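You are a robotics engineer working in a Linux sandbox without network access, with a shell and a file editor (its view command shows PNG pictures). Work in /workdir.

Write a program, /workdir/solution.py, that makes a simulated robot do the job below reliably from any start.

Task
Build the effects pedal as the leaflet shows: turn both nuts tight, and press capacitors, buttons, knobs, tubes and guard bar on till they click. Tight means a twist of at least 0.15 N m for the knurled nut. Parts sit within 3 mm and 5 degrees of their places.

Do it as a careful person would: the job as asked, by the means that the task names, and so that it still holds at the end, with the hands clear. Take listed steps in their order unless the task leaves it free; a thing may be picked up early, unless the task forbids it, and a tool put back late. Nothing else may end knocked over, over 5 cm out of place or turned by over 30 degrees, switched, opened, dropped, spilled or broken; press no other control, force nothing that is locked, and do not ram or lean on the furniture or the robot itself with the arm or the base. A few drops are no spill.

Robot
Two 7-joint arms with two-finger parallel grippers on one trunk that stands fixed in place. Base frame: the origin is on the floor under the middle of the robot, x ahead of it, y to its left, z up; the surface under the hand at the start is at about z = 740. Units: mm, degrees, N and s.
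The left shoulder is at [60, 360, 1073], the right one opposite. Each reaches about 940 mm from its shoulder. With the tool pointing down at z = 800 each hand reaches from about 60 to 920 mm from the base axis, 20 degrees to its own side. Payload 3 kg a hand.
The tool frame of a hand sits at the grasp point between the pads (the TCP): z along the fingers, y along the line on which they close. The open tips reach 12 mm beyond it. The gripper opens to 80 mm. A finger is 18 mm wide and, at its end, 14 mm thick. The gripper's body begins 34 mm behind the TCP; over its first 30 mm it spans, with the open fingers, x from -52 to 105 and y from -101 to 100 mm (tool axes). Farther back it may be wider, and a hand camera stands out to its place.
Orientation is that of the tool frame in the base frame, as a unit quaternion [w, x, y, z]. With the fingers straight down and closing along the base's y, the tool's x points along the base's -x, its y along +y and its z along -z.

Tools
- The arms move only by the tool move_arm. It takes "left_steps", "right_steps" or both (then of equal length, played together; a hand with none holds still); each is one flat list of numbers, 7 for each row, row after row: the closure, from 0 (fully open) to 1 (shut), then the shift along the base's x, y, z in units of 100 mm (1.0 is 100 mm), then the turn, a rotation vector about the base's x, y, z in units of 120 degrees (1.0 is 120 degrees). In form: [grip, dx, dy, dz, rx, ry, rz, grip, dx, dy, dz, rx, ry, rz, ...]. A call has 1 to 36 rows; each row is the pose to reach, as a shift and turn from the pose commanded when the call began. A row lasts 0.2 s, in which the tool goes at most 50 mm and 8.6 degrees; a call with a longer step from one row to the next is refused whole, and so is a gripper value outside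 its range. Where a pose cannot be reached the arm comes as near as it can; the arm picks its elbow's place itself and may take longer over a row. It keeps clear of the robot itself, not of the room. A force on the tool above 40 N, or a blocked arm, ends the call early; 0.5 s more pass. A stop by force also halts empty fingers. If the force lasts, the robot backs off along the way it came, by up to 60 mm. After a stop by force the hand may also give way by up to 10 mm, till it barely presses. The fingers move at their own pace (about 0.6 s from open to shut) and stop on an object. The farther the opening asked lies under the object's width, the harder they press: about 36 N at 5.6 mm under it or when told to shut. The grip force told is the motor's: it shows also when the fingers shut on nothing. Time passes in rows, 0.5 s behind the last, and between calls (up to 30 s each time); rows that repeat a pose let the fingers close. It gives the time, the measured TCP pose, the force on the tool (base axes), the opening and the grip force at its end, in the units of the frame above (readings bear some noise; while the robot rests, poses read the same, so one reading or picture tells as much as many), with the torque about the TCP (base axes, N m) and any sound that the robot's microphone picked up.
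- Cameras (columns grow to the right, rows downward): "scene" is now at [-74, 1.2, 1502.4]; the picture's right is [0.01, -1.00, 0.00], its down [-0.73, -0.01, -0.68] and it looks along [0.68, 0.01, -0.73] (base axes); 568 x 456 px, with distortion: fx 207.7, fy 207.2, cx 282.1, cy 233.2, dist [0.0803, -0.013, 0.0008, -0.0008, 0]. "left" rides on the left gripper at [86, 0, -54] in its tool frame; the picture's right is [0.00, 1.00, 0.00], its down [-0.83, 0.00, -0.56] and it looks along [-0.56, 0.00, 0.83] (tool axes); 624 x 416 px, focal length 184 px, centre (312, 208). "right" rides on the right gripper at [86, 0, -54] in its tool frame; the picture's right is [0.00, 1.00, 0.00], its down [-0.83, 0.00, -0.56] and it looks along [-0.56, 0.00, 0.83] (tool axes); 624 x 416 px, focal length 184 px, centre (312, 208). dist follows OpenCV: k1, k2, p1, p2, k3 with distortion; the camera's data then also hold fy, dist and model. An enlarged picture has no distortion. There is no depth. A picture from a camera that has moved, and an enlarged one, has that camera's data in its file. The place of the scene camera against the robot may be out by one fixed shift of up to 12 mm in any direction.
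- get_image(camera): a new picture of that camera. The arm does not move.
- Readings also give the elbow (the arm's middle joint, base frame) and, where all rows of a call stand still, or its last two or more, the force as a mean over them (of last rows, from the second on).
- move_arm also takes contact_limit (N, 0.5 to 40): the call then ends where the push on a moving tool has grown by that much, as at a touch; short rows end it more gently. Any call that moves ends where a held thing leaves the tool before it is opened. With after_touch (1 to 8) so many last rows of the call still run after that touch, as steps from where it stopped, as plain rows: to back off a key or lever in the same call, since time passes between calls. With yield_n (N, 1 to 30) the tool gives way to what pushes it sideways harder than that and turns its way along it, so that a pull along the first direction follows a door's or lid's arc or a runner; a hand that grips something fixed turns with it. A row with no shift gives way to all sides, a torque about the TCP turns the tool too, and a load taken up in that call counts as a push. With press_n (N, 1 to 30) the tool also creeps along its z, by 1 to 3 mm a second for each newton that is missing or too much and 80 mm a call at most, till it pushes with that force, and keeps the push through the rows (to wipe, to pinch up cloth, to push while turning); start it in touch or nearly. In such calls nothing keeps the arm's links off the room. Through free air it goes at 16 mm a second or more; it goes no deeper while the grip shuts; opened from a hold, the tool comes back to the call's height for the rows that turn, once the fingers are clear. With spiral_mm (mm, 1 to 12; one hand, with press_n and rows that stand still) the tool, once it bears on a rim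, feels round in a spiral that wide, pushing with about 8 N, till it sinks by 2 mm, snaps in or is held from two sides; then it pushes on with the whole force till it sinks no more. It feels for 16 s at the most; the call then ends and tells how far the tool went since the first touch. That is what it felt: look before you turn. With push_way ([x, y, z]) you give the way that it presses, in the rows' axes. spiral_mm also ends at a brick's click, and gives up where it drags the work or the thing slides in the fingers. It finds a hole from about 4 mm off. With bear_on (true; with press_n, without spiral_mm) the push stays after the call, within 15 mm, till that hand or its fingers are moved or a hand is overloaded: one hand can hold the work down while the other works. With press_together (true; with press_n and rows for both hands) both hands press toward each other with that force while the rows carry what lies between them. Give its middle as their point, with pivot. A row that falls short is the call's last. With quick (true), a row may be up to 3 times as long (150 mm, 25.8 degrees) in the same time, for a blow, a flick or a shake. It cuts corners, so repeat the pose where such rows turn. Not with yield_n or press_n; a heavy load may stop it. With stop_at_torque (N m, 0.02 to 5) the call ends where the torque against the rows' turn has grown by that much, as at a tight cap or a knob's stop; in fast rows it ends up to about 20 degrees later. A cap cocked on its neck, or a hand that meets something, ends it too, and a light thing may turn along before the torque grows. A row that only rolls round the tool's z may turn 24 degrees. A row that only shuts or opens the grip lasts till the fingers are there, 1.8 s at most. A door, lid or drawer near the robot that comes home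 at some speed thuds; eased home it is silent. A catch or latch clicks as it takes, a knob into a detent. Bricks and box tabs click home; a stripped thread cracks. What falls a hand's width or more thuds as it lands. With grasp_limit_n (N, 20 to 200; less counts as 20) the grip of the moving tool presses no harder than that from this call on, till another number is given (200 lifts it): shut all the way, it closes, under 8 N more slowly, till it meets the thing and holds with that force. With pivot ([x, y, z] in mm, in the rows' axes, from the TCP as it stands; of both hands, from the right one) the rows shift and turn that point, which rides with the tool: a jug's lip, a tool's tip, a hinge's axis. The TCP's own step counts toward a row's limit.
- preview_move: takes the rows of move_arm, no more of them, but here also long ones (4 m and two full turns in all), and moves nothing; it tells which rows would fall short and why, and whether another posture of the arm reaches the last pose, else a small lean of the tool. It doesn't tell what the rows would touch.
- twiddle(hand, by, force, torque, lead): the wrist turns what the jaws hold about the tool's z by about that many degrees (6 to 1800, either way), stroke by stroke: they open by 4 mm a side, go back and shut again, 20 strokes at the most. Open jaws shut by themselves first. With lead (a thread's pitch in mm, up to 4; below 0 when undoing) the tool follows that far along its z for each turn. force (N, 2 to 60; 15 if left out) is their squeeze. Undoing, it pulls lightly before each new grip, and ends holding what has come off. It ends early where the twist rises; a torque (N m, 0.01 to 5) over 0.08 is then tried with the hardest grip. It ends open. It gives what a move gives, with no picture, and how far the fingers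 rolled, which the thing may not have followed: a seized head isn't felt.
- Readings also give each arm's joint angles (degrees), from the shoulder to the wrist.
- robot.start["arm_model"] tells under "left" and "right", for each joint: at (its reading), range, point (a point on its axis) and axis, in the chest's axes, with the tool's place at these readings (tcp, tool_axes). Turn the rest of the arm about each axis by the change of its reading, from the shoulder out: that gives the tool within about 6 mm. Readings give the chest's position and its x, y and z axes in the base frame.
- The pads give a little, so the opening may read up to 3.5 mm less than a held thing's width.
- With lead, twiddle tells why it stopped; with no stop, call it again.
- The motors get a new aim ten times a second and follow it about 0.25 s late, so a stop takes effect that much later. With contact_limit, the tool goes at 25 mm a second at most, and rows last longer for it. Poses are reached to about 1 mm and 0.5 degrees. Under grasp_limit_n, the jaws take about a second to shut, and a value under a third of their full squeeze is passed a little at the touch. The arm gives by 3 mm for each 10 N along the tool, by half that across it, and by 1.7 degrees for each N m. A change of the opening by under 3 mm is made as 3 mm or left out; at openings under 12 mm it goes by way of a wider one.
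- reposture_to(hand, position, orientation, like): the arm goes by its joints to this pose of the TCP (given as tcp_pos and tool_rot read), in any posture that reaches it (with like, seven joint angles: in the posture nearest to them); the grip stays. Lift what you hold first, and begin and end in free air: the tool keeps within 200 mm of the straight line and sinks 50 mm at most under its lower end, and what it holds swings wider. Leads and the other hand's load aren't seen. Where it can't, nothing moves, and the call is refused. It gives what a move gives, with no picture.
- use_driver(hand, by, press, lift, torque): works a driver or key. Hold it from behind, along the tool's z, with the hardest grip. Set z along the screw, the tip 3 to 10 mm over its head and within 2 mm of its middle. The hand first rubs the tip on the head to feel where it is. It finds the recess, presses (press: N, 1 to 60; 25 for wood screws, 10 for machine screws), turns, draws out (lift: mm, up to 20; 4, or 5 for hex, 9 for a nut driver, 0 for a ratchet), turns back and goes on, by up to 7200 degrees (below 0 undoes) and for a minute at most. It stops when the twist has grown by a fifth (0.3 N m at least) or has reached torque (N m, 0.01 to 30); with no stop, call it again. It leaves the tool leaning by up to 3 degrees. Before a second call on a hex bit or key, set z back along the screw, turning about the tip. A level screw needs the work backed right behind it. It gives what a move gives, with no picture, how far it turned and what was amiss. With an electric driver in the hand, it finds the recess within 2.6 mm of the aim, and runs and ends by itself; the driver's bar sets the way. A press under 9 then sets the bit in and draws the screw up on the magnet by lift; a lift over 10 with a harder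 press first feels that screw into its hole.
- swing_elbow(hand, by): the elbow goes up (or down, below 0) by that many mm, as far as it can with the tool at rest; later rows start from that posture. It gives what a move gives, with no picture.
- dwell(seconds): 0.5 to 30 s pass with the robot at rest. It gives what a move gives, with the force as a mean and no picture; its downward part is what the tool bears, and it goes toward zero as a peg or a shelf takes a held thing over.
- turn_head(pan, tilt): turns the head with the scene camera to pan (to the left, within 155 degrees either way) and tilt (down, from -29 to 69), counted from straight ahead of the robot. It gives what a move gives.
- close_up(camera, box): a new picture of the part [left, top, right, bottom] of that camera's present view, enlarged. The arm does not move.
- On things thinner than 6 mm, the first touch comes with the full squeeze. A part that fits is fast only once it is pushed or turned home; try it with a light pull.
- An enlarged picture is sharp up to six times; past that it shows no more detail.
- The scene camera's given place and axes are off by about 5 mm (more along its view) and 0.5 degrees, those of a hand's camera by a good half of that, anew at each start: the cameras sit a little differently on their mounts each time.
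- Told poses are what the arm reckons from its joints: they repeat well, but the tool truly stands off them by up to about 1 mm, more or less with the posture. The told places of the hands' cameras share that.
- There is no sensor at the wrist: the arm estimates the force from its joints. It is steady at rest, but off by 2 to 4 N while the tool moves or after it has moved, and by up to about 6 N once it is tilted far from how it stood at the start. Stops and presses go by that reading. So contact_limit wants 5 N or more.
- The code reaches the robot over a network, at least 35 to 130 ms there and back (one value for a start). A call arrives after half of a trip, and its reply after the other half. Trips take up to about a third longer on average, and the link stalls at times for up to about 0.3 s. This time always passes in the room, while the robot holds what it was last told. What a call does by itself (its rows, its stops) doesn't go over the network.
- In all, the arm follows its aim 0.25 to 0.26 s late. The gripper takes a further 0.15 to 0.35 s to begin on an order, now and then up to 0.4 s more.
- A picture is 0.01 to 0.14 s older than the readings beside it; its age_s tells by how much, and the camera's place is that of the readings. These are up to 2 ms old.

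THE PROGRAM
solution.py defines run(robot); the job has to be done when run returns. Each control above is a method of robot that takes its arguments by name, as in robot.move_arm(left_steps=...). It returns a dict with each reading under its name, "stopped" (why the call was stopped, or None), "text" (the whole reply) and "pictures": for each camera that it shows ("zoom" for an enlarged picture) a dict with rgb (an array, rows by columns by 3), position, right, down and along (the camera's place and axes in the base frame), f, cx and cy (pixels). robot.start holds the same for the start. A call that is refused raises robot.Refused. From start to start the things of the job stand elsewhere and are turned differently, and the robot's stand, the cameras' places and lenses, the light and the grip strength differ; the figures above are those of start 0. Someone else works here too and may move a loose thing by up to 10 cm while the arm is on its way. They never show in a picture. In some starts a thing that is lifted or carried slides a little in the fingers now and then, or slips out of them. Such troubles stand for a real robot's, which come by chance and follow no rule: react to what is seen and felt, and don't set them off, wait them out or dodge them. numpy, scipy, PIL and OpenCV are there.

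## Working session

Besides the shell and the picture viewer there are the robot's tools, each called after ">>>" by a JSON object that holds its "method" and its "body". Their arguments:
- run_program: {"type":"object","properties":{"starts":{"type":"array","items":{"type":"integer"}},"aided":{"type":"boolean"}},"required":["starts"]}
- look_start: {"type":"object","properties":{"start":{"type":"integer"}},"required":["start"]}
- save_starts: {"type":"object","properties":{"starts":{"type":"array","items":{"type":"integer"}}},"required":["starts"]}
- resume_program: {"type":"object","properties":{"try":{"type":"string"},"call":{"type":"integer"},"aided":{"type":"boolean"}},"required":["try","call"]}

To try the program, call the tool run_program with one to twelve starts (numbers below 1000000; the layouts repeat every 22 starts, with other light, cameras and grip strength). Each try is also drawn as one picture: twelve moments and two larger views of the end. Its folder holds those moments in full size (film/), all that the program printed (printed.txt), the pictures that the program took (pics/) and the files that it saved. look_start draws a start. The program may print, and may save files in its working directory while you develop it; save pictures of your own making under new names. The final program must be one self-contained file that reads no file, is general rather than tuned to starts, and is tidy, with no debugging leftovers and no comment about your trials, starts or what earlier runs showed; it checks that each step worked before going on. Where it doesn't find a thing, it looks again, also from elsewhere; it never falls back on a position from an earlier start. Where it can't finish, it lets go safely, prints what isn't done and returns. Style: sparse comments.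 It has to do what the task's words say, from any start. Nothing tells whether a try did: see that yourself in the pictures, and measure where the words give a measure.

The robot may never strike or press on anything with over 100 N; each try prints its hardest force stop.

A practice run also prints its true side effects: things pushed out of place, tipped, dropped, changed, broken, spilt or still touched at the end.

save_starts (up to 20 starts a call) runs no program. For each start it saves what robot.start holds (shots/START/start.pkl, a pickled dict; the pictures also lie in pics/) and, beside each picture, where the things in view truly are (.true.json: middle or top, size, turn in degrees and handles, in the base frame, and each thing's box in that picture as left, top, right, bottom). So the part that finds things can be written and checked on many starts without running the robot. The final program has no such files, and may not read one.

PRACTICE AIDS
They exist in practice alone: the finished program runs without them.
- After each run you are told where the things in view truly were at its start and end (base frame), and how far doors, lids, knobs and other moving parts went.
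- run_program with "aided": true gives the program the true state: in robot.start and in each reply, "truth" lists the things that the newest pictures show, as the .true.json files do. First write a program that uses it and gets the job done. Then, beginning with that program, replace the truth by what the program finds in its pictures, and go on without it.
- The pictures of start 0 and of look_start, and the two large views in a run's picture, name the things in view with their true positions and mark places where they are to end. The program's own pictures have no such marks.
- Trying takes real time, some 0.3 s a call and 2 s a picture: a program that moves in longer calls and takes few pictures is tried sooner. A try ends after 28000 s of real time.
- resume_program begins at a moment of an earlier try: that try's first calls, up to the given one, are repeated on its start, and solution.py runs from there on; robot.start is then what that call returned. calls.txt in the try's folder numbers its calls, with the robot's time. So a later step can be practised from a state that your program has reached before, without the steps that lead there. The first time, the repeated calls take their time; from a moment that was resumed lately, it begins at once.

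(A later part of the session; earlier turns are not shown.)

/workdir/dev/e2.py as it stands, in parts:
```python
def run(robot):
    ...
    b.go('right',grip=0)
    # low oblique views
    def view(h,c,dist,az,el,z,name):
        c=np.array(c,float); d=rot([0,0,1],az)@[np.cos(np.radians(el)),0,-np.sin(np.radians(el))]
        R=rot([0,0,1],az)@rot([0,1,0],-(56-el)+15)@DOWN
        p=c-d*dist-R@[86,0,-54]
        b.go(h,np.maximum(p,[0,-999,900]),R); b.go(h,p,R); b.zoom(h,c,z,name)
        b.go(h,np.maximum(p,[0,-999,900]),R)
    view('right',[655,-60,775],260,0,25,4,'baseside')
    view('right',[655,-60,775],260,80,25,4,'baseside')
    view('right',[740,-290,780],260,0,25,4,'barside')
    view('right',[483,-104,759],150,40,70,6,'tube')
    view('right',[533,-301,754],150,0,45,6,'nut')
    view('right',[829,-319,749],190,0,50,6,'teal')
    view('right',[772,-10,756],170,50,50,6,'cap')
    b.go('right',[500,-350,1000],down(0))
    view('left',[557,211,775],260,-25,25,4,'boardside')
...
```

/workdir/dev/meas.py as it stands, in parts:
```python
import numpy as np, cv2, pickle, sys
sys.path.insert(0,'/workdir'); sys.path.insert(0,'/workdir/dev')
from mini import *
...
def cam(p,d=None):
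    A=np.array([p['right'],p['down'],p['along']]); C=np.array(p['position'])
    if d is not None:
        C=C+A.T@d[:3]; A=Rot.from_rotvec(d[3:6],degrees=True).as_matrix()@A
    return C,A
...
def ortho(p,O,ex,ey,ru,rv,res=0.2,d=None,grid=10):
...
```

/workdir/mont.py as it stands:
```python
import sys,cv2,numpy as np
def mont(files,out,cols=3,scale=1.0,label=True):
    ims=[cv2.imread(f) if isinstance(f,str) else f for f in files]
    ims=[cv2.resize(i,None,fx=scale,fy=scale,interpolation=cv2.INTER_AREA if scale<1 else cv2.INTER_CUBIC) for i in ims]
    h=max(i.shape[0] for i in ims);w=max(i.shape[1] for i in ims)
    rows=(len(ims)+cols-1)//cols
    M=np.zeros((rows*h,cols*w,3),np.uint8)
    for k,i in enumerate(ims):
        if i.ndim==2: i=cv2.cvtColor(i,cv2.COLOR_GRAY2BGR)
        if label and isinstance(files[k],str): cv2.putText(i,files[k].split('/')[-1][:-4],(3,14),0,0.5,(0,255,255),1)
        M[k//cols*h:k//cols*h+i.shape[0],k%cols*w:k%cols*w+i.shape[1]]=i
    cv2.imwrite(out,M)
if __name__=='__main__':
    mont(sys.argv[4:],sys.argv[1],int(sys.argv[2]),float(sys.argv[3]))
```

View /tmp/m.png

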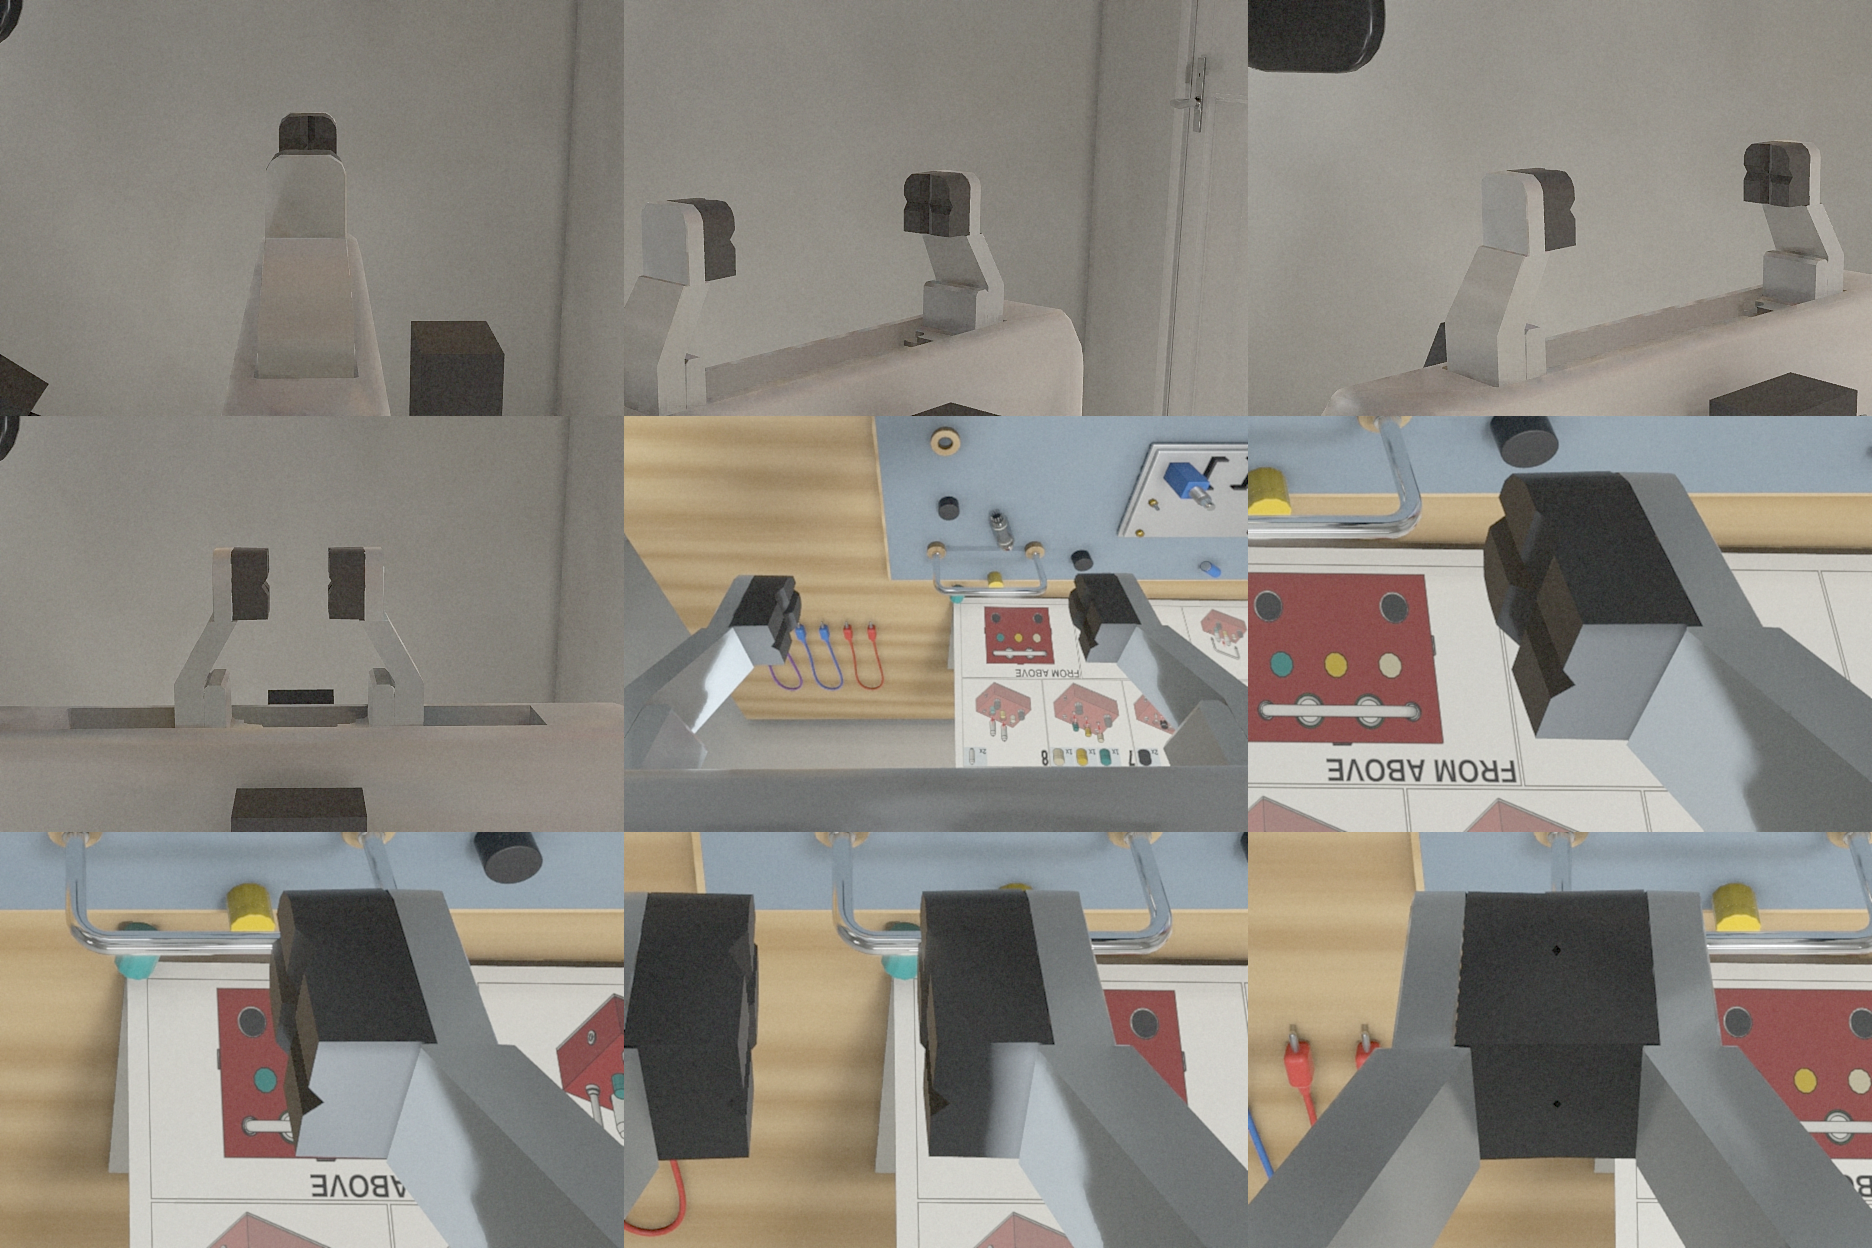

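View /tmp/m2.png

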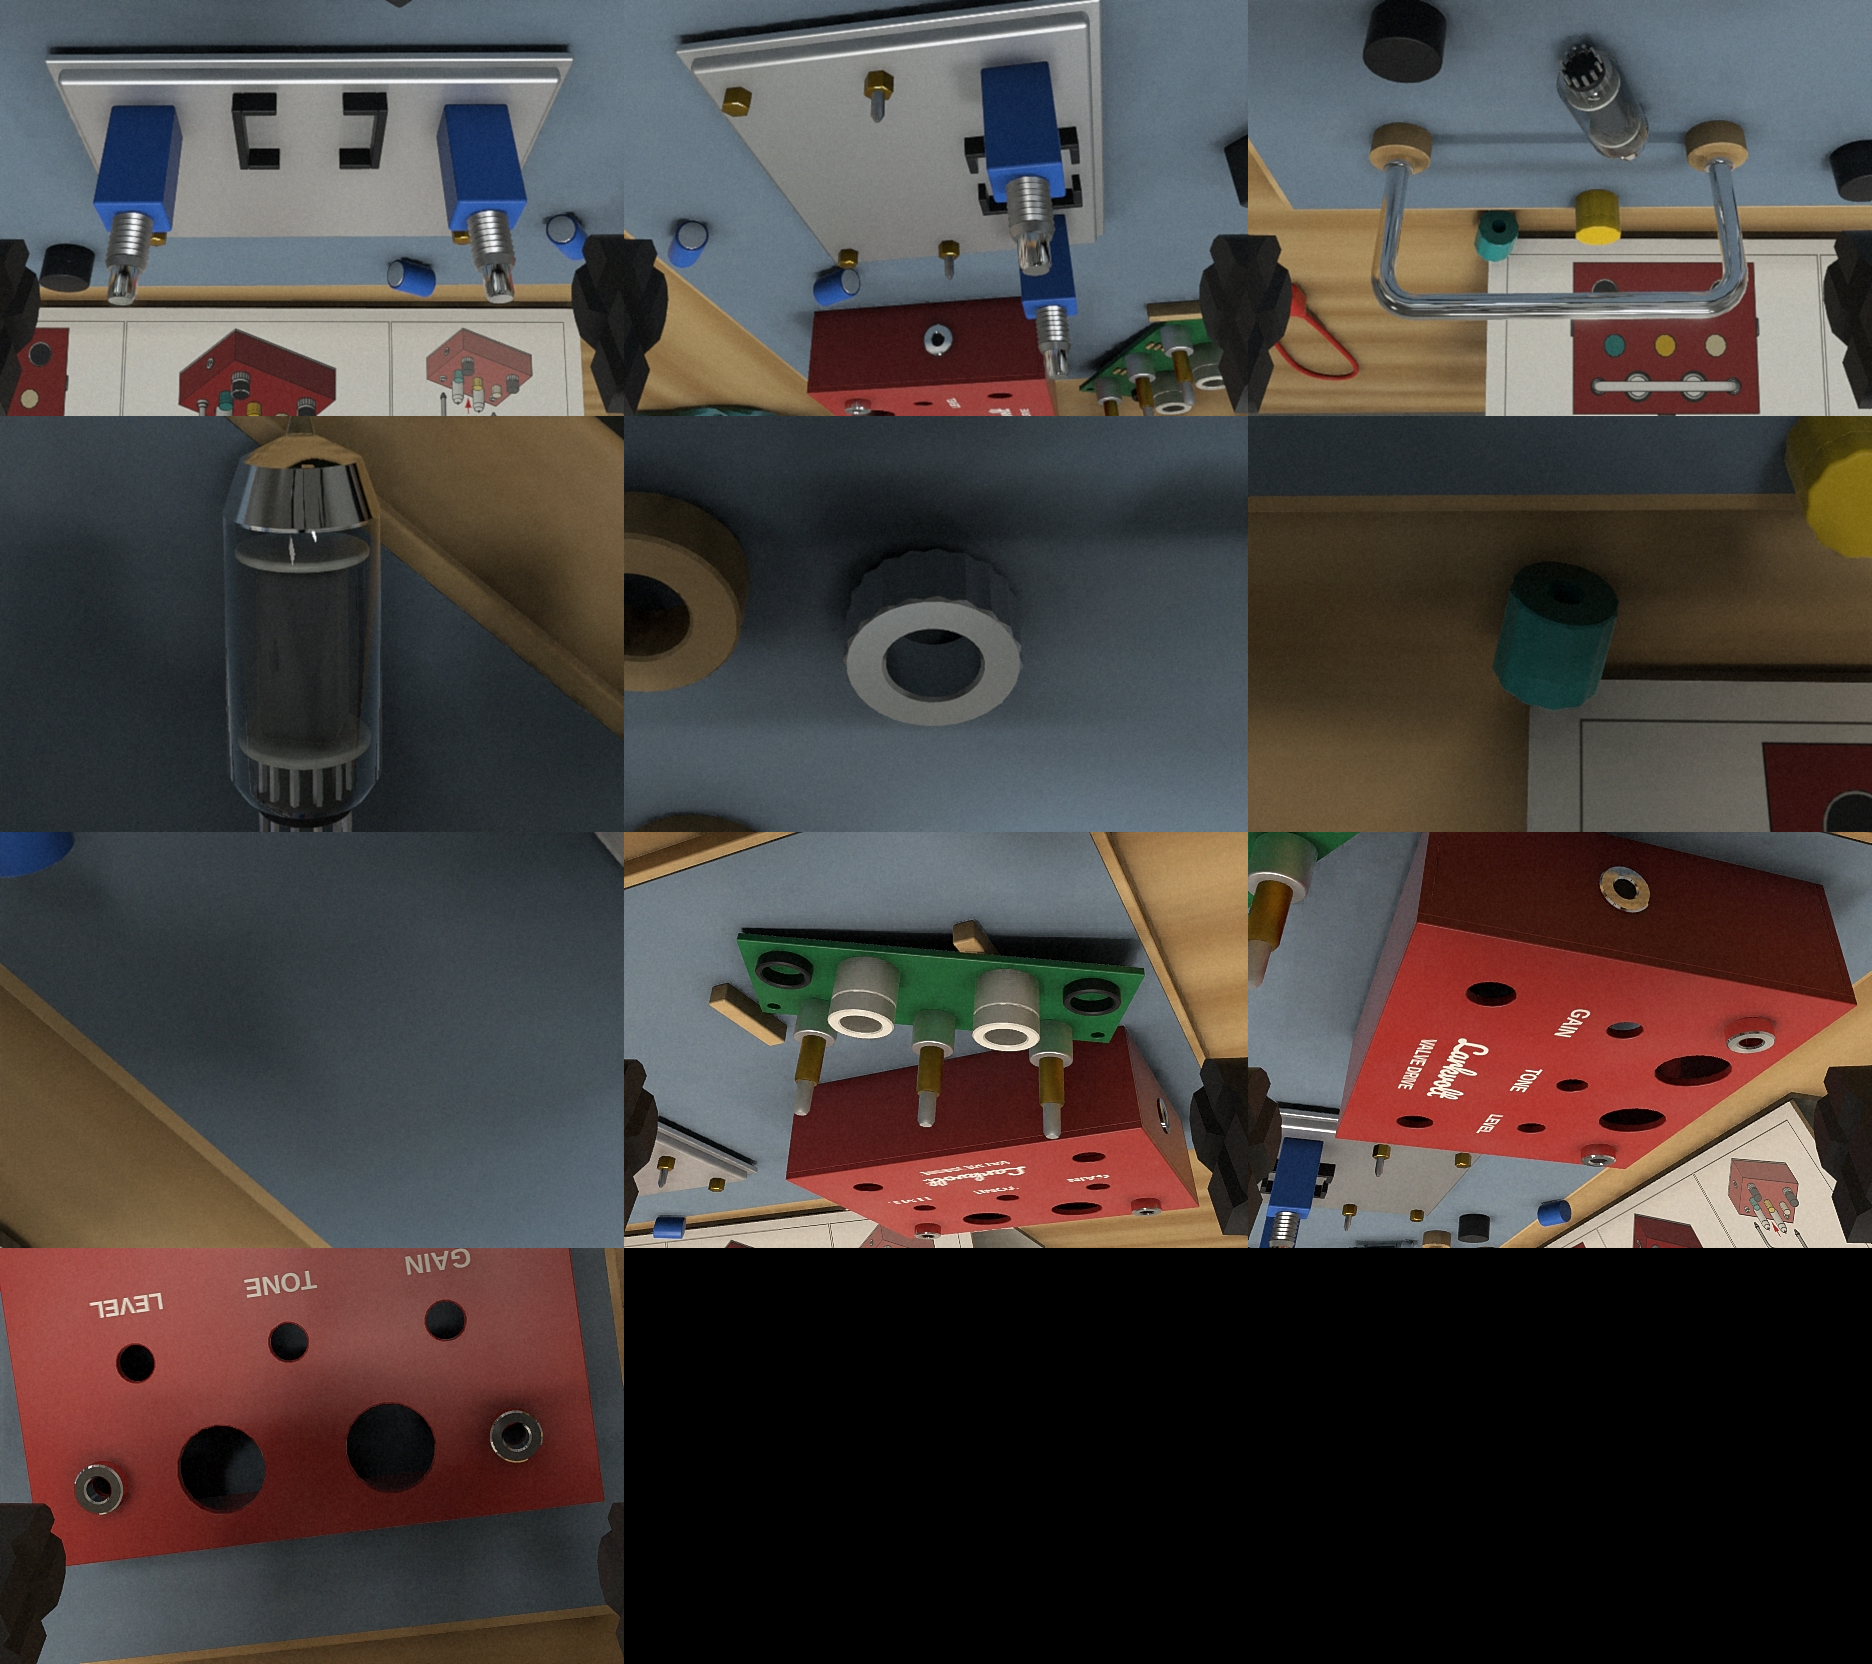

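```bash
cd /workdir; python3 - <<'E'
import sys; sys.path.insert(0,'dev')
from meas import *
S=pickle.load(open('runs/004_start0/shots.pkl','rb')); T=pickle.load(open('runs/005_start0/shots.pkl','rb'))
n=[s['name'] for s in S]
b=[s for s in S if s['name']=='base']; c=[s for s in S if s['name']=='cover']; k=[s for s in S if s['name']=='board']
ims=[ortho(b[0],[655,-60,758],[0,-1,0],[1,0,0],(-90,90),(-70,70),0.2),
ortho(c[0],[690,185,790],[0,-1,0],[1,0,0],(-90,90),(-70,70),0.2),
ortho(T[9],[655-38,-60,749],[0,-1,0],[0,0,1],(-90,90),(-10,80),0.2),
ortho(T[11],[740,-290,749],[0,-1,0],[0,0,1],(-90,90),(-10,80),0.2)]
mont(ims,'/tmp/m.png',2)
E
```

```text
(no output)
```

View /tmp/m.png

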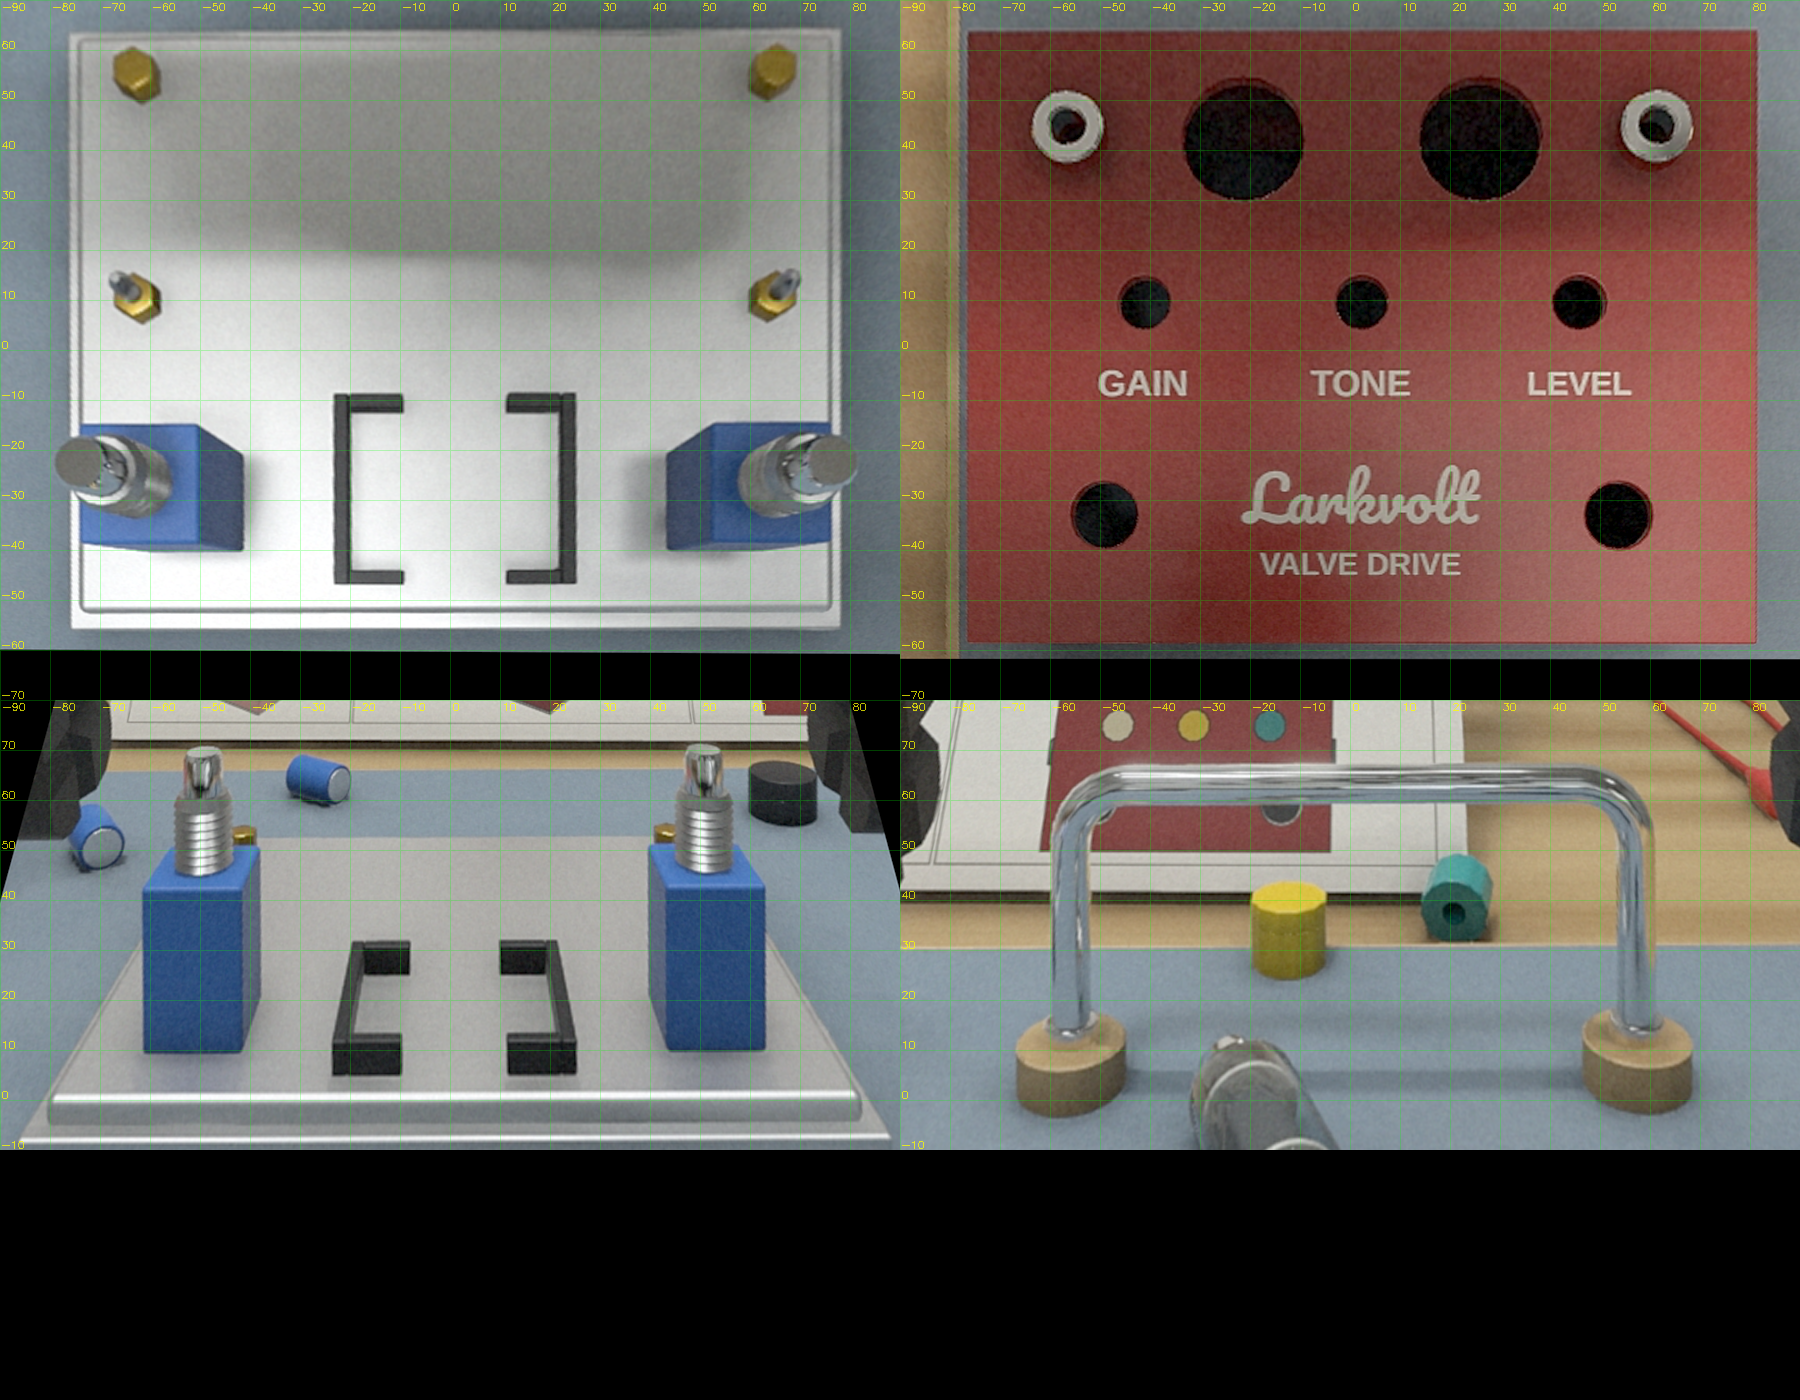

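```bash
mkdir -p /workdir/src; cd /workdir; cat > src/10_geometry.py <<'E'
import cv2
import numpy as np
from scipy.spatial.transform import Rotation

X, Y, Z = np.eye(3)


def vec(*v):
    return np.array(v, float)


def norm(v):
    return float(np.linalg.norm(v))


def unit(v):
    return v / (np.linalg.norm(v, axis=-1, keepdims=True) + 1e-12)


def spin(rotvec):
    return Rotation.from_rotvec(rotvec, degrees=True).as_matrix()


def turn(axis, degrees):
    return spin(unit(axis) * degrees)


def rotvec(R):
    return Rotation.from_matrix(R).as_rotvec(degrees=True)


def angle(a, b):
    return float(np.degrees(np.arccos(np.clip(unit(a) @ unit(b), -1, 1))))


def swing(a, b):
    """The smallest rotation that takes direction a to direction b."""
    axis = np.cross(a, b)
    if norm(axis) < 1e-9:
        axis = np.cross(a, X if abs(a[0]) < 0.9 * norm(a) else Y)
    return turn(axis, angle(a, b))


def heading(degrees):
    return turn(Z, degrees) @ X


def bearing(v):
    return float(np.degrees(np.arctan2(v[1], v[0])))


def wrap(degrees, period=360):
    return (degrees + period / 2) % period - period / 2


class Pose:
    def __init__(self, p=(0, 0, 0), R=None):
        self.p = np.array(p, float)
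        self.R = np.eye(3) if R is None else np.array(R, float)

    def __matmul__(self, other):
        if isinstance(other, Pose):
            return Pose(self.p + self.R @ other.p, self.R @ other.R)
        return np.asarray(other, float) @ self.R.T + self.p

    @property
    def inv(self):
        return Pose(-self.R.T @ self.p, self.R.T)

    @property
    def axis(self):
        return self.R[:, 2]

    def shifted(self, d):
        return Pose(self.p + d, self.R)

    def nudged(self, d):
        return Pose(self.p + d[:3], spin(d[3:6]) @ self.R)

    def toward(self, other, share):
        return self.nudged(share * self.gap(other))

    def gap(self, other):
        return np.r_[other.p - self.p, rotvec(other.R @ self.R.T)]


class Box:
    def __init__(self, x, y, z):
        self.lo, self.hi = np.sort(np.array([x, y, z], float)).T

    def span(self, eye, rays, inset):
        rays = np.where(abs(rays) < 1e-9, 1e-9, rays)
        a, b = (self.lo + inset - eye) / rays, (self.hi - inset - eye) / rays
        return np.minimum(a, b).max(-1), np.maximum(a, b).min(-1)

    def distance(self, P):
        d = np.maximum(self.lo - P, P - self.hi)
        return np.linalg.norm(np.maximum(d, 0), axis=-1) + np.minimum(d.max(-1), 0)


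class Post:
    """An upright cylinder."""

    def __init__(self, r, z, at=(0, 0)):
        self.r, self.z, self.at = r, z, np.array(at, float)

    def span(self, eye, rays, inset):
        e, d = eye[:2] - self.at, rays[..., :2]
        a, b = (d * d).sum(-1) + 1e-12, d @ e
        disc = b * b - a * (e @ e - (self.r - inset) ** 2)
        root = np.sqrt(np.maximum(disc, 0))
        dz = np.where(abs(rays[..., 2]) < 1e-9, 1e-9, rays[..., 2])
        lo, hi = (self.z[0] + inset - eye[2]) / dz, (self.z[1] - inset - eye[2]) / dz
        near = np.maximum((-b - root) / a, np.minimum(lo, hi))
        far = np.minimum((-b + root) / a, np.maximum(lo, hi))
        return near, np.where(disc > 0, far, -np.inf)

    def distance(self, P):
        radial = np.linalg.norm(P[..., :2] - self.at, axis=-1) - self.r
        axial = np.maximum(self.z[0] - P[..., 2], P[..., 2] - self.z[1])
        outside = np.hypot(np.maximum(radial, 0), np.maximum(axial, 0))
        return outside + np.minimum(np.maximum(radial, axial), 0)


def hidden(P, eye, solids, inset):
    out = np.zeros(P.shape[:-1], bool)
    for solid in solids:
        near, far = solid.span(eye, P - eye, inset)
        out |= (near < far) & (near < 1) & (far > 0)
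    return out
E
cat > src/20_edges.py <<'E'


# ---------------------------------------------------------------- pictures and edge models

# How the colour inside an edge differs from that outside it; ANY takes every contrast.
ANY, LIGHT, DARK = vec(0, 0, 0), unit(vec(1, 1, 1)), unit(vec(-1, -1, -1))
RED, GREEN, BLUE = unit(vec(2, -1, -1)), unit(vec(-1, 1.6, -0.6)), unit(vec(-1, 0, 1))
YELLOW, TEAL = unit(vec(1, 1, -2)), unit(vec(-2, 1, 1))


class Picture:
    def __init__(self, data, mount, tool=None, blinds=()):
        self.rgb = np.asarray(data["rgb"], np.float32)
        self.height, self.width = self.rgb.shape[:2]
        self.f, self.centre = float(data["f"]), vec(data["cx"], data["cy"]) - 0.5
        axes = np.array([data["right"], data["down"], data["along"]], float).T
        self.told = Pose(data["position"], Rotation.from_matrix(axes).as_matrix())
        self.mount, self.tool, self.blinds = mount, tool, blinds
        self.soft = cv2.GaussianBlur(self.rgb, (0, 0), 0.8)

    @property
    def camera(self):
        return self.told @ self.mount.error

    def project(self, P, camera=None):
        v = (camera or self.camera).inv @ P
        return self.centre + self.f * v[..., :2] / np.maximum(v[..., 2:], 1.0)

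    def rays(self, uv):
        d = (np.asarray(uv, float) - self.centre) / self.f
        return np.concatenate([d, np.ones_like(d[..., :1])], -1) @ self.camera.R.T

    def on_level(self, uv, z):
        eye, d = self.camera.p, self.rays(uv)
        return eye + d * (z - eye[2]) / np.minimum(d[..., 2:], -1e-3)

    def shows(self, P, border=3):
        uv, eye = self.project(P), self.camera.p
        ok = (uv > border).all(-1) & (uv < vec(self.width, self.height) - 1 - border).all(-1)
        for pose, solids in self.blinds:
            ok &= ~hidden(pose.inv @ P, pose.inv @ eye, solids, -0.7)
        return ok

    def sample(self, uv, image=None):
        image = self.soft if image is None else image
        flat = np.asarray(uv, np.float32).reshape(-1, 2)
        grid = np.concatenate([flat, np.zeros((-len(flat) % 256 + 256, 2), np.float32)]).reshape(-1, 256, 2)
        out = cv2.remap(image, grid, None, cv2.INTER_LINEAR, borderMode=cv2.BORDER_REPLICATE)
        return out.reshape(-1, *image.shape[2:])[:len(flat)].reshape(uv.shape[:-1] + image.shape[2:])

    def colour(self, P):
        return self.sample(self.project(P))

    def scale(self, p):
        """Pixels for each mm at p."""
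        return self.f / max((self.camera.inv @ p)[2], 20.0)


class Mount:
    """How a camera truly sits against its told place."""

    def __init__(self):
        self.error = Pose()


def edge(P, along, outward, tone):
    return np.stack(np.broadcast_arrays(P, along, outward, tone), 1)


def line(a, b, outward, tone, step=2.5):
    a, b = np.asarray(a, float), np.asarray(b, float)
    n = max(2, int(norm(b - a) / step))
    return edge(a + np.outer((np.arange(n) + 0.5) / n, b - a), unit(b - a), outward, tone)


def rim(r, z, tone, at=(0, 0), n=24):
    t = (np.arange(n) + 0.5) * 2 * np.pi / n
    out = np.stack([np.cos(t), np.sin(t), 0 * t], 1)
    return edge(vec(*at, z) + r * out, np.cross(Z, out), out, tone)


def frame(x, y, z, tone, step=2.5, skip=1.0):
    sides = [line((v, y[0] + skip, z), (v, y[1] - skip, z), s * X, tone, step) for v, s in zip(x, (-1, 1))]
    sides += [line((x[0] + skip, v, z), (x[1] - skip, v, z), s * Y, tone, step) for v, s in zip(y, (-1, 1))]
    return np.concatenate(sides)


def limbs(post, eye, tone, step=1.5):
    """The two straight edges of a cylinder's silhouette."""
    d = eye[:2] - post.at
    if norm(d) < 1.2 * post.r:
        return np.zeros((0, 4, 3))
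    half = np.degrees(np.arccos(post.r / norm(d)))
    sides = [heading(bearing(d) + s * half) for s in (-1, 1)]
    return np.concatenate([line(vec(*post.at, post.z[0]) + post.r * n, vec(*post.at, post.z[1]) + post.r * n,
                                n, tone, step) for n in sides])


def post_outline(post, eye, tone, n=32):
    parts = [limbs(post, eye, tone)]
    for z, sign in zip(post.z, (-1, 1)):
        e = rim(post.r, z, tone, post.at, n)
        e = e[(((eye - e[:, 0]) * e[:, 2]).sum(1) > 0) != (sign * (eye[2] - z) > 0)]
        e[:, 2] += sign * Z
        parts.append(e)
    return np.concatenate(parts)


def box_outline(box, eye, tone, step=2.5, inner=None):
    parts, ends = [], (box.lo, box.hi)
    for k in range(3):
        i, j = (k + 1) % 3, (k + 2) % 3
        for si in (0, 1):
            for sj in (0, 1):
                a, b, out = box.lo.copy(), box.hi.copy(), np.zeros(3)
                a[i] = b[i] = ends[si][i]
                a[j] = b[j] = ends[sj][j]
                a[k], b[k], out[i], out[j] = a[k] + 1, b[k] - 1, 2 * si - 1, 2 * sj - 1
                facing = int(out[i] * (eye[i] - a[i]) > 0) + int(out[j] * (eye[j] - a[j]) > 0)
                if facing == 1 or (facing == 2 and inner is not None):
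                    parts.append(line(a, b, out, tone if facing == 1 else inner, step))
    return np.concatenate(parts)


class Model:
    """A part: solids that take up room, and the edges that it shows to an eye."""

    def __init__(self, solids, edges):
        self.solids, self.edges = solids, edges


class Trace:
    """The visible edges of a model at a pose in one picture."""

    def __init__(self, picture, model, pose):
        eye = pose.inv @ picture.camera.p
        e = np.concatenate(model.edges(eye))
        e = e[~hidden(e[:, 0], eye, model.solids, 0.35)]
        self.expected = len(e)
        e = e[picture.shows(pose @ e[:, 0])]
        self.picture, self.P, self.tone = picture, e[:, 0], e[:, 3]
        self.uv = picture.project(pose @ self.P)
        self.along = unit(picture.project(pose @ (self.P + 0.1 * e[:, 1])) - self.uv)
        normal = self.along[:, ::-1] * vec(1, -1)
        outward = picture.project(pose @ (self.P + 0.1 * e[:, 2])) - self.uv
        self.normal = normal * np.where((normal * outward).sum(1) < 0, -1, 1)[:, None]

    def contrast(self, reach):
        """The wanted contrast, and the plain one, at each pixel along each edge's normal."""
        s = np.arange(-reach - 3, reach + 4)
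        uv = self.uv[:, None] + s[:, None] * self.normal[:, None]
        v = sum(self.picture.sample(uv + k * self.along[:, None]) for k in (-1.5, 0, 1.5)) / 3
        step = v[:, 2:-4] - v[:, 4:-2]
        ratio = step / ((v[:, :-6] + v[:, 6:]) / 2 + 14)
        free = ~self.tone.any(1)
        wanted = np.where(free[:, None], np.linalg.norm(ratio, axis=2), (ratio * self.tone[:, None]).sum(2))
        return wanted, np.linalg.norm(step, axis=2)

    def match(self, reach, least=0.04):
        wanted, plain = self.contrast(reach + 2)
        s, rows = np.arange(-reach - 2, reach + 3), np.arange(len(wanted))
        merit = np.sqrt(np.maximum(wanted, 0)) * np.exp(-0.35 * (s / reach) ** 2)
        peak = (wanted[:, 2:-2] >= wanted[:, 1:-3]) & (wanted[:, 2:-2] >= wanted[:, 3:-1])
        k = 2 + np.argmax(merit[:, 2:-2] * peak, 1)
        self.weight = np.clip(wanted[rows, k] / least - 1, 0, 1) * peak[rows, k - 2]
        k = k + np.argmax([plain[rows, k + d] for d in (-1, 0, 1)], 0) - 1
        a, b, c = (plain[rows, k + d] for d in (-1, 0, 1))
        offset = s[k] + np.clip(0.5 * (a - c) / np.minimum(a - 2 * b + c, -1e-6), -0.7, 0.7)
        self.found = self.uv + offset[:, None] * self.normal
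        return self

    def misses(self, pose, camera=None):
        return ((self.picture.project(pose @ self.P, camera) - self.found) * self.normal).sum(1)


def solve(misses, weight, spread, start, width):
    """Robust least squares; spread is how far each unknown may stray from zero."""
    x = np.array(start, float)
    r = misses(x)
    J = np.stack([(misses(x + 0.01 * d) - r) / 0.01 for d in np.eye(len(x))], 1)
    step, prior = np.zeros(len(x)), 1 / np.asarray(spread, float) ** 2
    for k in range(8):
        w = weight / (1 + ((r + J @ step) / (width * max(1, 3 - k / 2))) ** 2) ** 2 / 4
        step = -np.linalg.solve(J.T @ (J * w[:, None]) + np.diag(prior), J.T @ (w * r) + prior * x)
    return x + step


class Fit:
    """A model's pose, drawn onto the edges in some pictures. Quality is the share of edges found."""

    def __init__(self, model, pose, pictures, spread, reaches=(3, 1.5, 0.8, 0.5), held=False):
        def placed(x, picture):
            return picture.tool @ pose.nudged(x) if held else pose.nudged(x)

        def misses(x):
            return np.concatenate([t.misses(placed(x, t.picture)) for t in traces])

        x, self.quality, self.seen = np.zeros(6), 0.0, 0.0
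        for reach in reaches:
            traces = [Trace(p, model, placed(x, p)) for p in pictures]
            expected = sum(t.expected for t in traces)
            traces = [t for t in traces if len(t.P) > 3]
            if not traces:
                break
            pixels = [max(2, round(reach * t.picture.scale(placed(x, t.picture).p))) for t in traces]
            weight = np.concatenate([t.match(n).weight for t, n in zip(traces, pixels)])
            x = solve(misses, weight, spread, x, max(1.0, np.mean(pixels) / 3))
            self.quality = float(np.mean(weight / (1 + (misses(x) / 1.5) ** 4)))
            self.seen = len(weight) / expected
        self.pose = pose.nudged(x)
E
cat > dev/lib.py <<'E'
import sys,glob,pickle,os,importlib,types
sys.path.insert(0,'/workdir'); sys.path.insert(0,'/workdir/dev')
from mont import mont
for _f in sorted(glob.glob('/workdir/src/*.py')): exec(compile(open(_f).read(),_f,'exec'))
np.set_printoptions(precision=2,suppress=True,linewidth=170)
def bgr(pic,g=0.7): return np.ascontiguousarray((255*(pic.rgb[...,::-1]/255.)**g).astype(np.uint8))
def overlay(pic,model,pose,im=None,col=None,up=1):
    im=bgr(pic) if im is None else im
    t=Trace(pic,model,pose)
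    if len(t.P)==0: return im
    t.match(2); m=t.misses(pose)
    for uv,w,e in zip(t.uv,t.weight,m):
        cv2.circle(im,(int(round(uv[0]*4)),int(round(uv[1]*4))),4,col or ((0,255,0) if w>0.5 and abs(e)<1.5 else (255,0,255)),-1,cv2.LINE_AA,2)
    return im
def crop(im,uv,w,h,z=1):
    M=np.array([[z,0,w/2-z*uv[0]],[0,z,h/2-z*uv[1]]],float); return cv2.warpAffine(im,M,(w,h),flags=cv2.INTER_LINEAR)
def orthop(pic,O,ex,ey,ru,rv,res=0.2,grid=10):
    u=np.arange(ru[0],ru[1],res); v=np.arange(rv[1],rv[0],-res)
    P=np.array(O,float)+u[None,:,None]*np.array(ex,float)+v[:,None,None]*np.array(ey,float)
    im=cv2.remap(bgr(pic),pic.project(P).astype(np.float32),None,cv2.INTER_CUBIC)
    o=im.copy()
    for g in range(int(np.ceil(ru[0]/grid))*grid,int(ru[1])+1,grid):
        x=int(round((g-ru[0])/res)); cv2.line(o,(x,0),(x,im.shape[0]),(0,255,0),1); cv2.putText(im,str(g),(x+2,10),0,0.35,(0,255,255))
    for g in range(int(np.ceil(rv[0]/grid))*grid,int(rv[1])+1,grid):
        y=int(round((rv[1]-g)/res)); cv2.line(o,(0,y),(im.shape[1],y),(0,255,0),1); cv2.putText(im,str(g),(1,y-2),0,0.35,(0,255,255))
    return cv2.addWeighted(im,0.75,o,0.25,0)
def fitdims(make,dims,items,mounts,reaches=(4,2.5,1.5,1,0.6,0.5),fixed=(),posespread=None):
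    """items: list of (pose,[pics]); fits dims, poses, mounts"""
    keys=[k for k in dims if k not in fixed]; dims=dict(dims); poses=[p for p,_ in items]
    nm=len(mounts); d0=dict(dims); base=[m.error for m in mounts]
    x=np.zeros(len(keys)+6*len(items)+6*nm)
    def un(x):
        d=dict(d0); d.update({k:d0[k]+v for k,v in zip(keys,x)}); o=len(keys)
        return d,[p.nudged(x[o+6*i:o+6*i+6]) for i,p in enumerate(poses)],[b.nudged(x[o+6*len(items)+6*i:][:6]) for i,b in enumerate(base)]
    for reach in reaches:
        d,ps,ms=un(x)
        for m,e in zip(mounts,ms): m.error=e
        tr=[]
        for i,(_,pics) in enumerate(items):
            for p in pics:
                mod=make(d); t=Trace(p,mod,ps[i])
                if len(t.P)<4: continue
                t.match(max(2,round(reach*p.scale(ps[i].p))))
                eye=ps[i].inv@p.camera.p; E=np.concatenate(mod.edges(eye))[:,0]
                from scipy.spatial import cKDTree
                idx=cKDTree(E).query(t.P)[1]; D=[]
                for k in keys:
                    for h in (1e-3,-1e-3):
                        dd=dict(d); dd[k]+=h; E2=np.concatenate(make(dd).edges(eye))[:,0]
                        if E2.shape==E.shape: D.append((E2-E)[idx]/h); break
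                    else: D.append(0*t.P)
                tr.append((i,t,t.P.copy(),np.array(D).reshape(len(keys),len(t.P),3)))
        x0=x.copy()
        def mis(x):
            _,ps,ms=un(x); out=[]
            for i,t,P,D in tr:
                t.P=P+np.tensordot((x-x0)[:len(keys)],D,1)
                e=ms[mounts.index(t.picture.mount)] if t.picture.mount in mounts else t.picture.mount.error
                out.append(t.misses(ps[i],t.picture.told@e))
            return np.concatenate(out)
        w=np.concatenate([t.weight for _,t,_,_ in tr])
        x=solve(mis,w,[1]*len(keys)+list(posespread or [5,5,5,3,3,3])*len(items)+[3,3,3,.3,.3,.3]*nm,x,max(1,reach*1.2))
        r=mis(x); print('reach',reach,'q',np.mean(w/(1+(r/1.5)**4)).round(2),end='; ')
    d,ps,ms=un(x)
    for m,e in zip(mounts,ms): m.error=e
    print(); print({k:round(float(v),2) for k,v in d.items()})
    for p in ps: print('pose',p.p,rotvec(p.R))
    for m in mounts: print('mount',m.error.p,rotvec(m.error.R))
    return d,ps
E
cat > dev/m1.py <<'E'
from lib import *
S=pickle.load(open('/workdir/runs/004_start0/shots.pkl','rb'))+pickle.load(open('/workdir/runs/005_start0/shots.pkl','rb'))
M={'left':Mount(),'right':Mount()}
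P={}
for s in S: P.setdefault(s['name'],[]).append(Picture(s,M[s['cam']]))
def base(d):
    so=[Box((-62,62),(-80,80),(0,d['fl'])),Box((-d['px'],d['px']),(-d['py'],d['py']),(0,d['pl']))]
    sw=[Box((d['sx']-d['sa'],d['sx']+d['sa']),(s*d['sy']-d['sb'],s*d['sy']+d['sb']),(d['pl'],d['sh'])) for s in(-1,1)]
    th=[Post(d['tr'],(d['sh'],d['th']),(d['sx'],s*d['sy'])) for s in(-1,1)]
    pl=[Post(d['pr'],(d['th'],68),(d['sx'],s*d['sy'])) for s in(-1,1)]
    br=[Box((d['bx']-d['ba'],d['bx']+d['ba']),(s*d['bi'],s*d['bo']),(d['pl'],d['bh'])) for s in(-1,1)]
    ar=[Box((d['bx']+t*d['ba'],d['bx']+t*d['bb']),(s*d['be'],s*d['bo']),(d['pl'],d['bh'])) for s in(-1,1) for t in(-1,1)]
    st=[Post(d['or'],(d['pl'],d['oh']),(x,s*d['oy'])) for s in(-1,1) for x in(d['o1'],d['o2'])]
    pin=[Post(d['nr'],(d['oh'],d['nh']),(d['o1'],s*d['oy'])) for s in(-1,1)]
    def edges(eye):
        return [frame((-62,62),(-80,80),d['fl'],LIGHT,4)]+[box_outline(b,eye,BLUE) for b in sw]+[box_outline(b,eye,DARK) for b in br+ar]+[post_outline(p,eye,YELLOW,12) for p in st]+[limbs(p,eye,ANY) for p in th+pl+pin]+[rim(d['pr'],68,ANY,p.at) for p in pl]
    return Model(so+sw+th+pl+br+ar+st+pin,edges)
dims=dict(fl=2,px=59,py=77,pl=6,sx=-34,sy=52,sa=10,sb=10,sh=41,tr=6,th=57,pr=4,bx=-32,ba=18.5,bb=15.8,bi=21,bo=24,be=10.5,bh=12,oy=63,o1=8,o2=52,oh=11,nr=1.6,nh=20); dims['or']=4.3
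pics=P['base']+P['baseside']
P0=Pose((655,-60,749))
d,ps=fitdims(base,dims,[(P0,pics)],[M['right']],fixed=list(dims),posespread=[1,1,.2,.1,.1,.3],reaches=(6,4,3,2,1))
d,ps=fitdims(base,dims,[(ps[0],pics+P['based'])],[M['right']],fixed=('px','py'),posespread=[1,1,.2,.1,.1,.3],reaches=(2,1.5,1,1,.6,.5))
mont([overlay(p,base(d),ps[0]) for p in [pics[0],pics[1],pics[3],pics[4],P['based'][0],P['based'][2]]],'/tmp/m.png',3)
pickle.dump((M['right'].error.p,M['right'].error.R),open('/tmp/mr.pkl','wb'))
E
cd dev; time python3 m1.py
```

```text
reach 6 q 0.28; reach 4 q 0.42; reach 3 q 0.48; reach 2 q 0.52; reach 1 q 0.55; 
{'fl': 2.0, 'px': 59.0, 'py': 77.0, 'pl': 6.0, 'sx': -34.0, 'sy': 52.0, 'sa': 10.0, 'sb': 10.0, 'sh': 41.0, 'tr': 6.0, 'th': 57.0, 'pr': 4.0, 'bx': -32.0, 'ba': 18.5, 'bb': 15.8, 'bi': 21.0, 'bo': 24.0, 'be': 10.5, 'bh': 12.0, 'oy': 63.0, 'o1': 8.0, 'o2': 52.0, 'oh': 11.0, 'nr': 1.6, 'nh': 20.0, 'or': 4.3}
pose [653.47 -59.65 749.05] [0.01 0.1  0.17]
mount [-0.16 -2.23 -2.3 ] [0.73 0.35 0.15]
reach 2 q 0.67; reach 1.5 q 0.8; reach 1 q 0.82; reach 1 q 0.82; reach 0.6 q 0.83; reach 0.5 q 0.83; 
{'fl': 0.83, 'px': 59.0, 'py': 77.0, 'pl': 8.59, 'sx': -36.05, 'sy': 51.89, 'sa': 9.83, 'sb': 9.63, 'sh': 41.45, 'tr': 5.94, 'th': 57.0, 'pr': 3.92, 'bx': -34.07, 'ba': 18.44, 'bb': 15.65, 'bi': 20.68, 'bo': 23.41, 'be': 10.13, 'bh': 15.15, 'oy': 62.43, 'o1': 3.91, 'o2': 47.85, 'oh': 13.28, 'nr': 1.97, 'nh': 20.0, 'or': 4.09}
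pose [656.01 -59.91 749.18] [-0.03  0.04  0.08]
mount [-0.01 -3.38 -1.88] [0.27 0.23 0.17]
real	0m11.955s
user	0m12.242s
sys	0m0.471s
```

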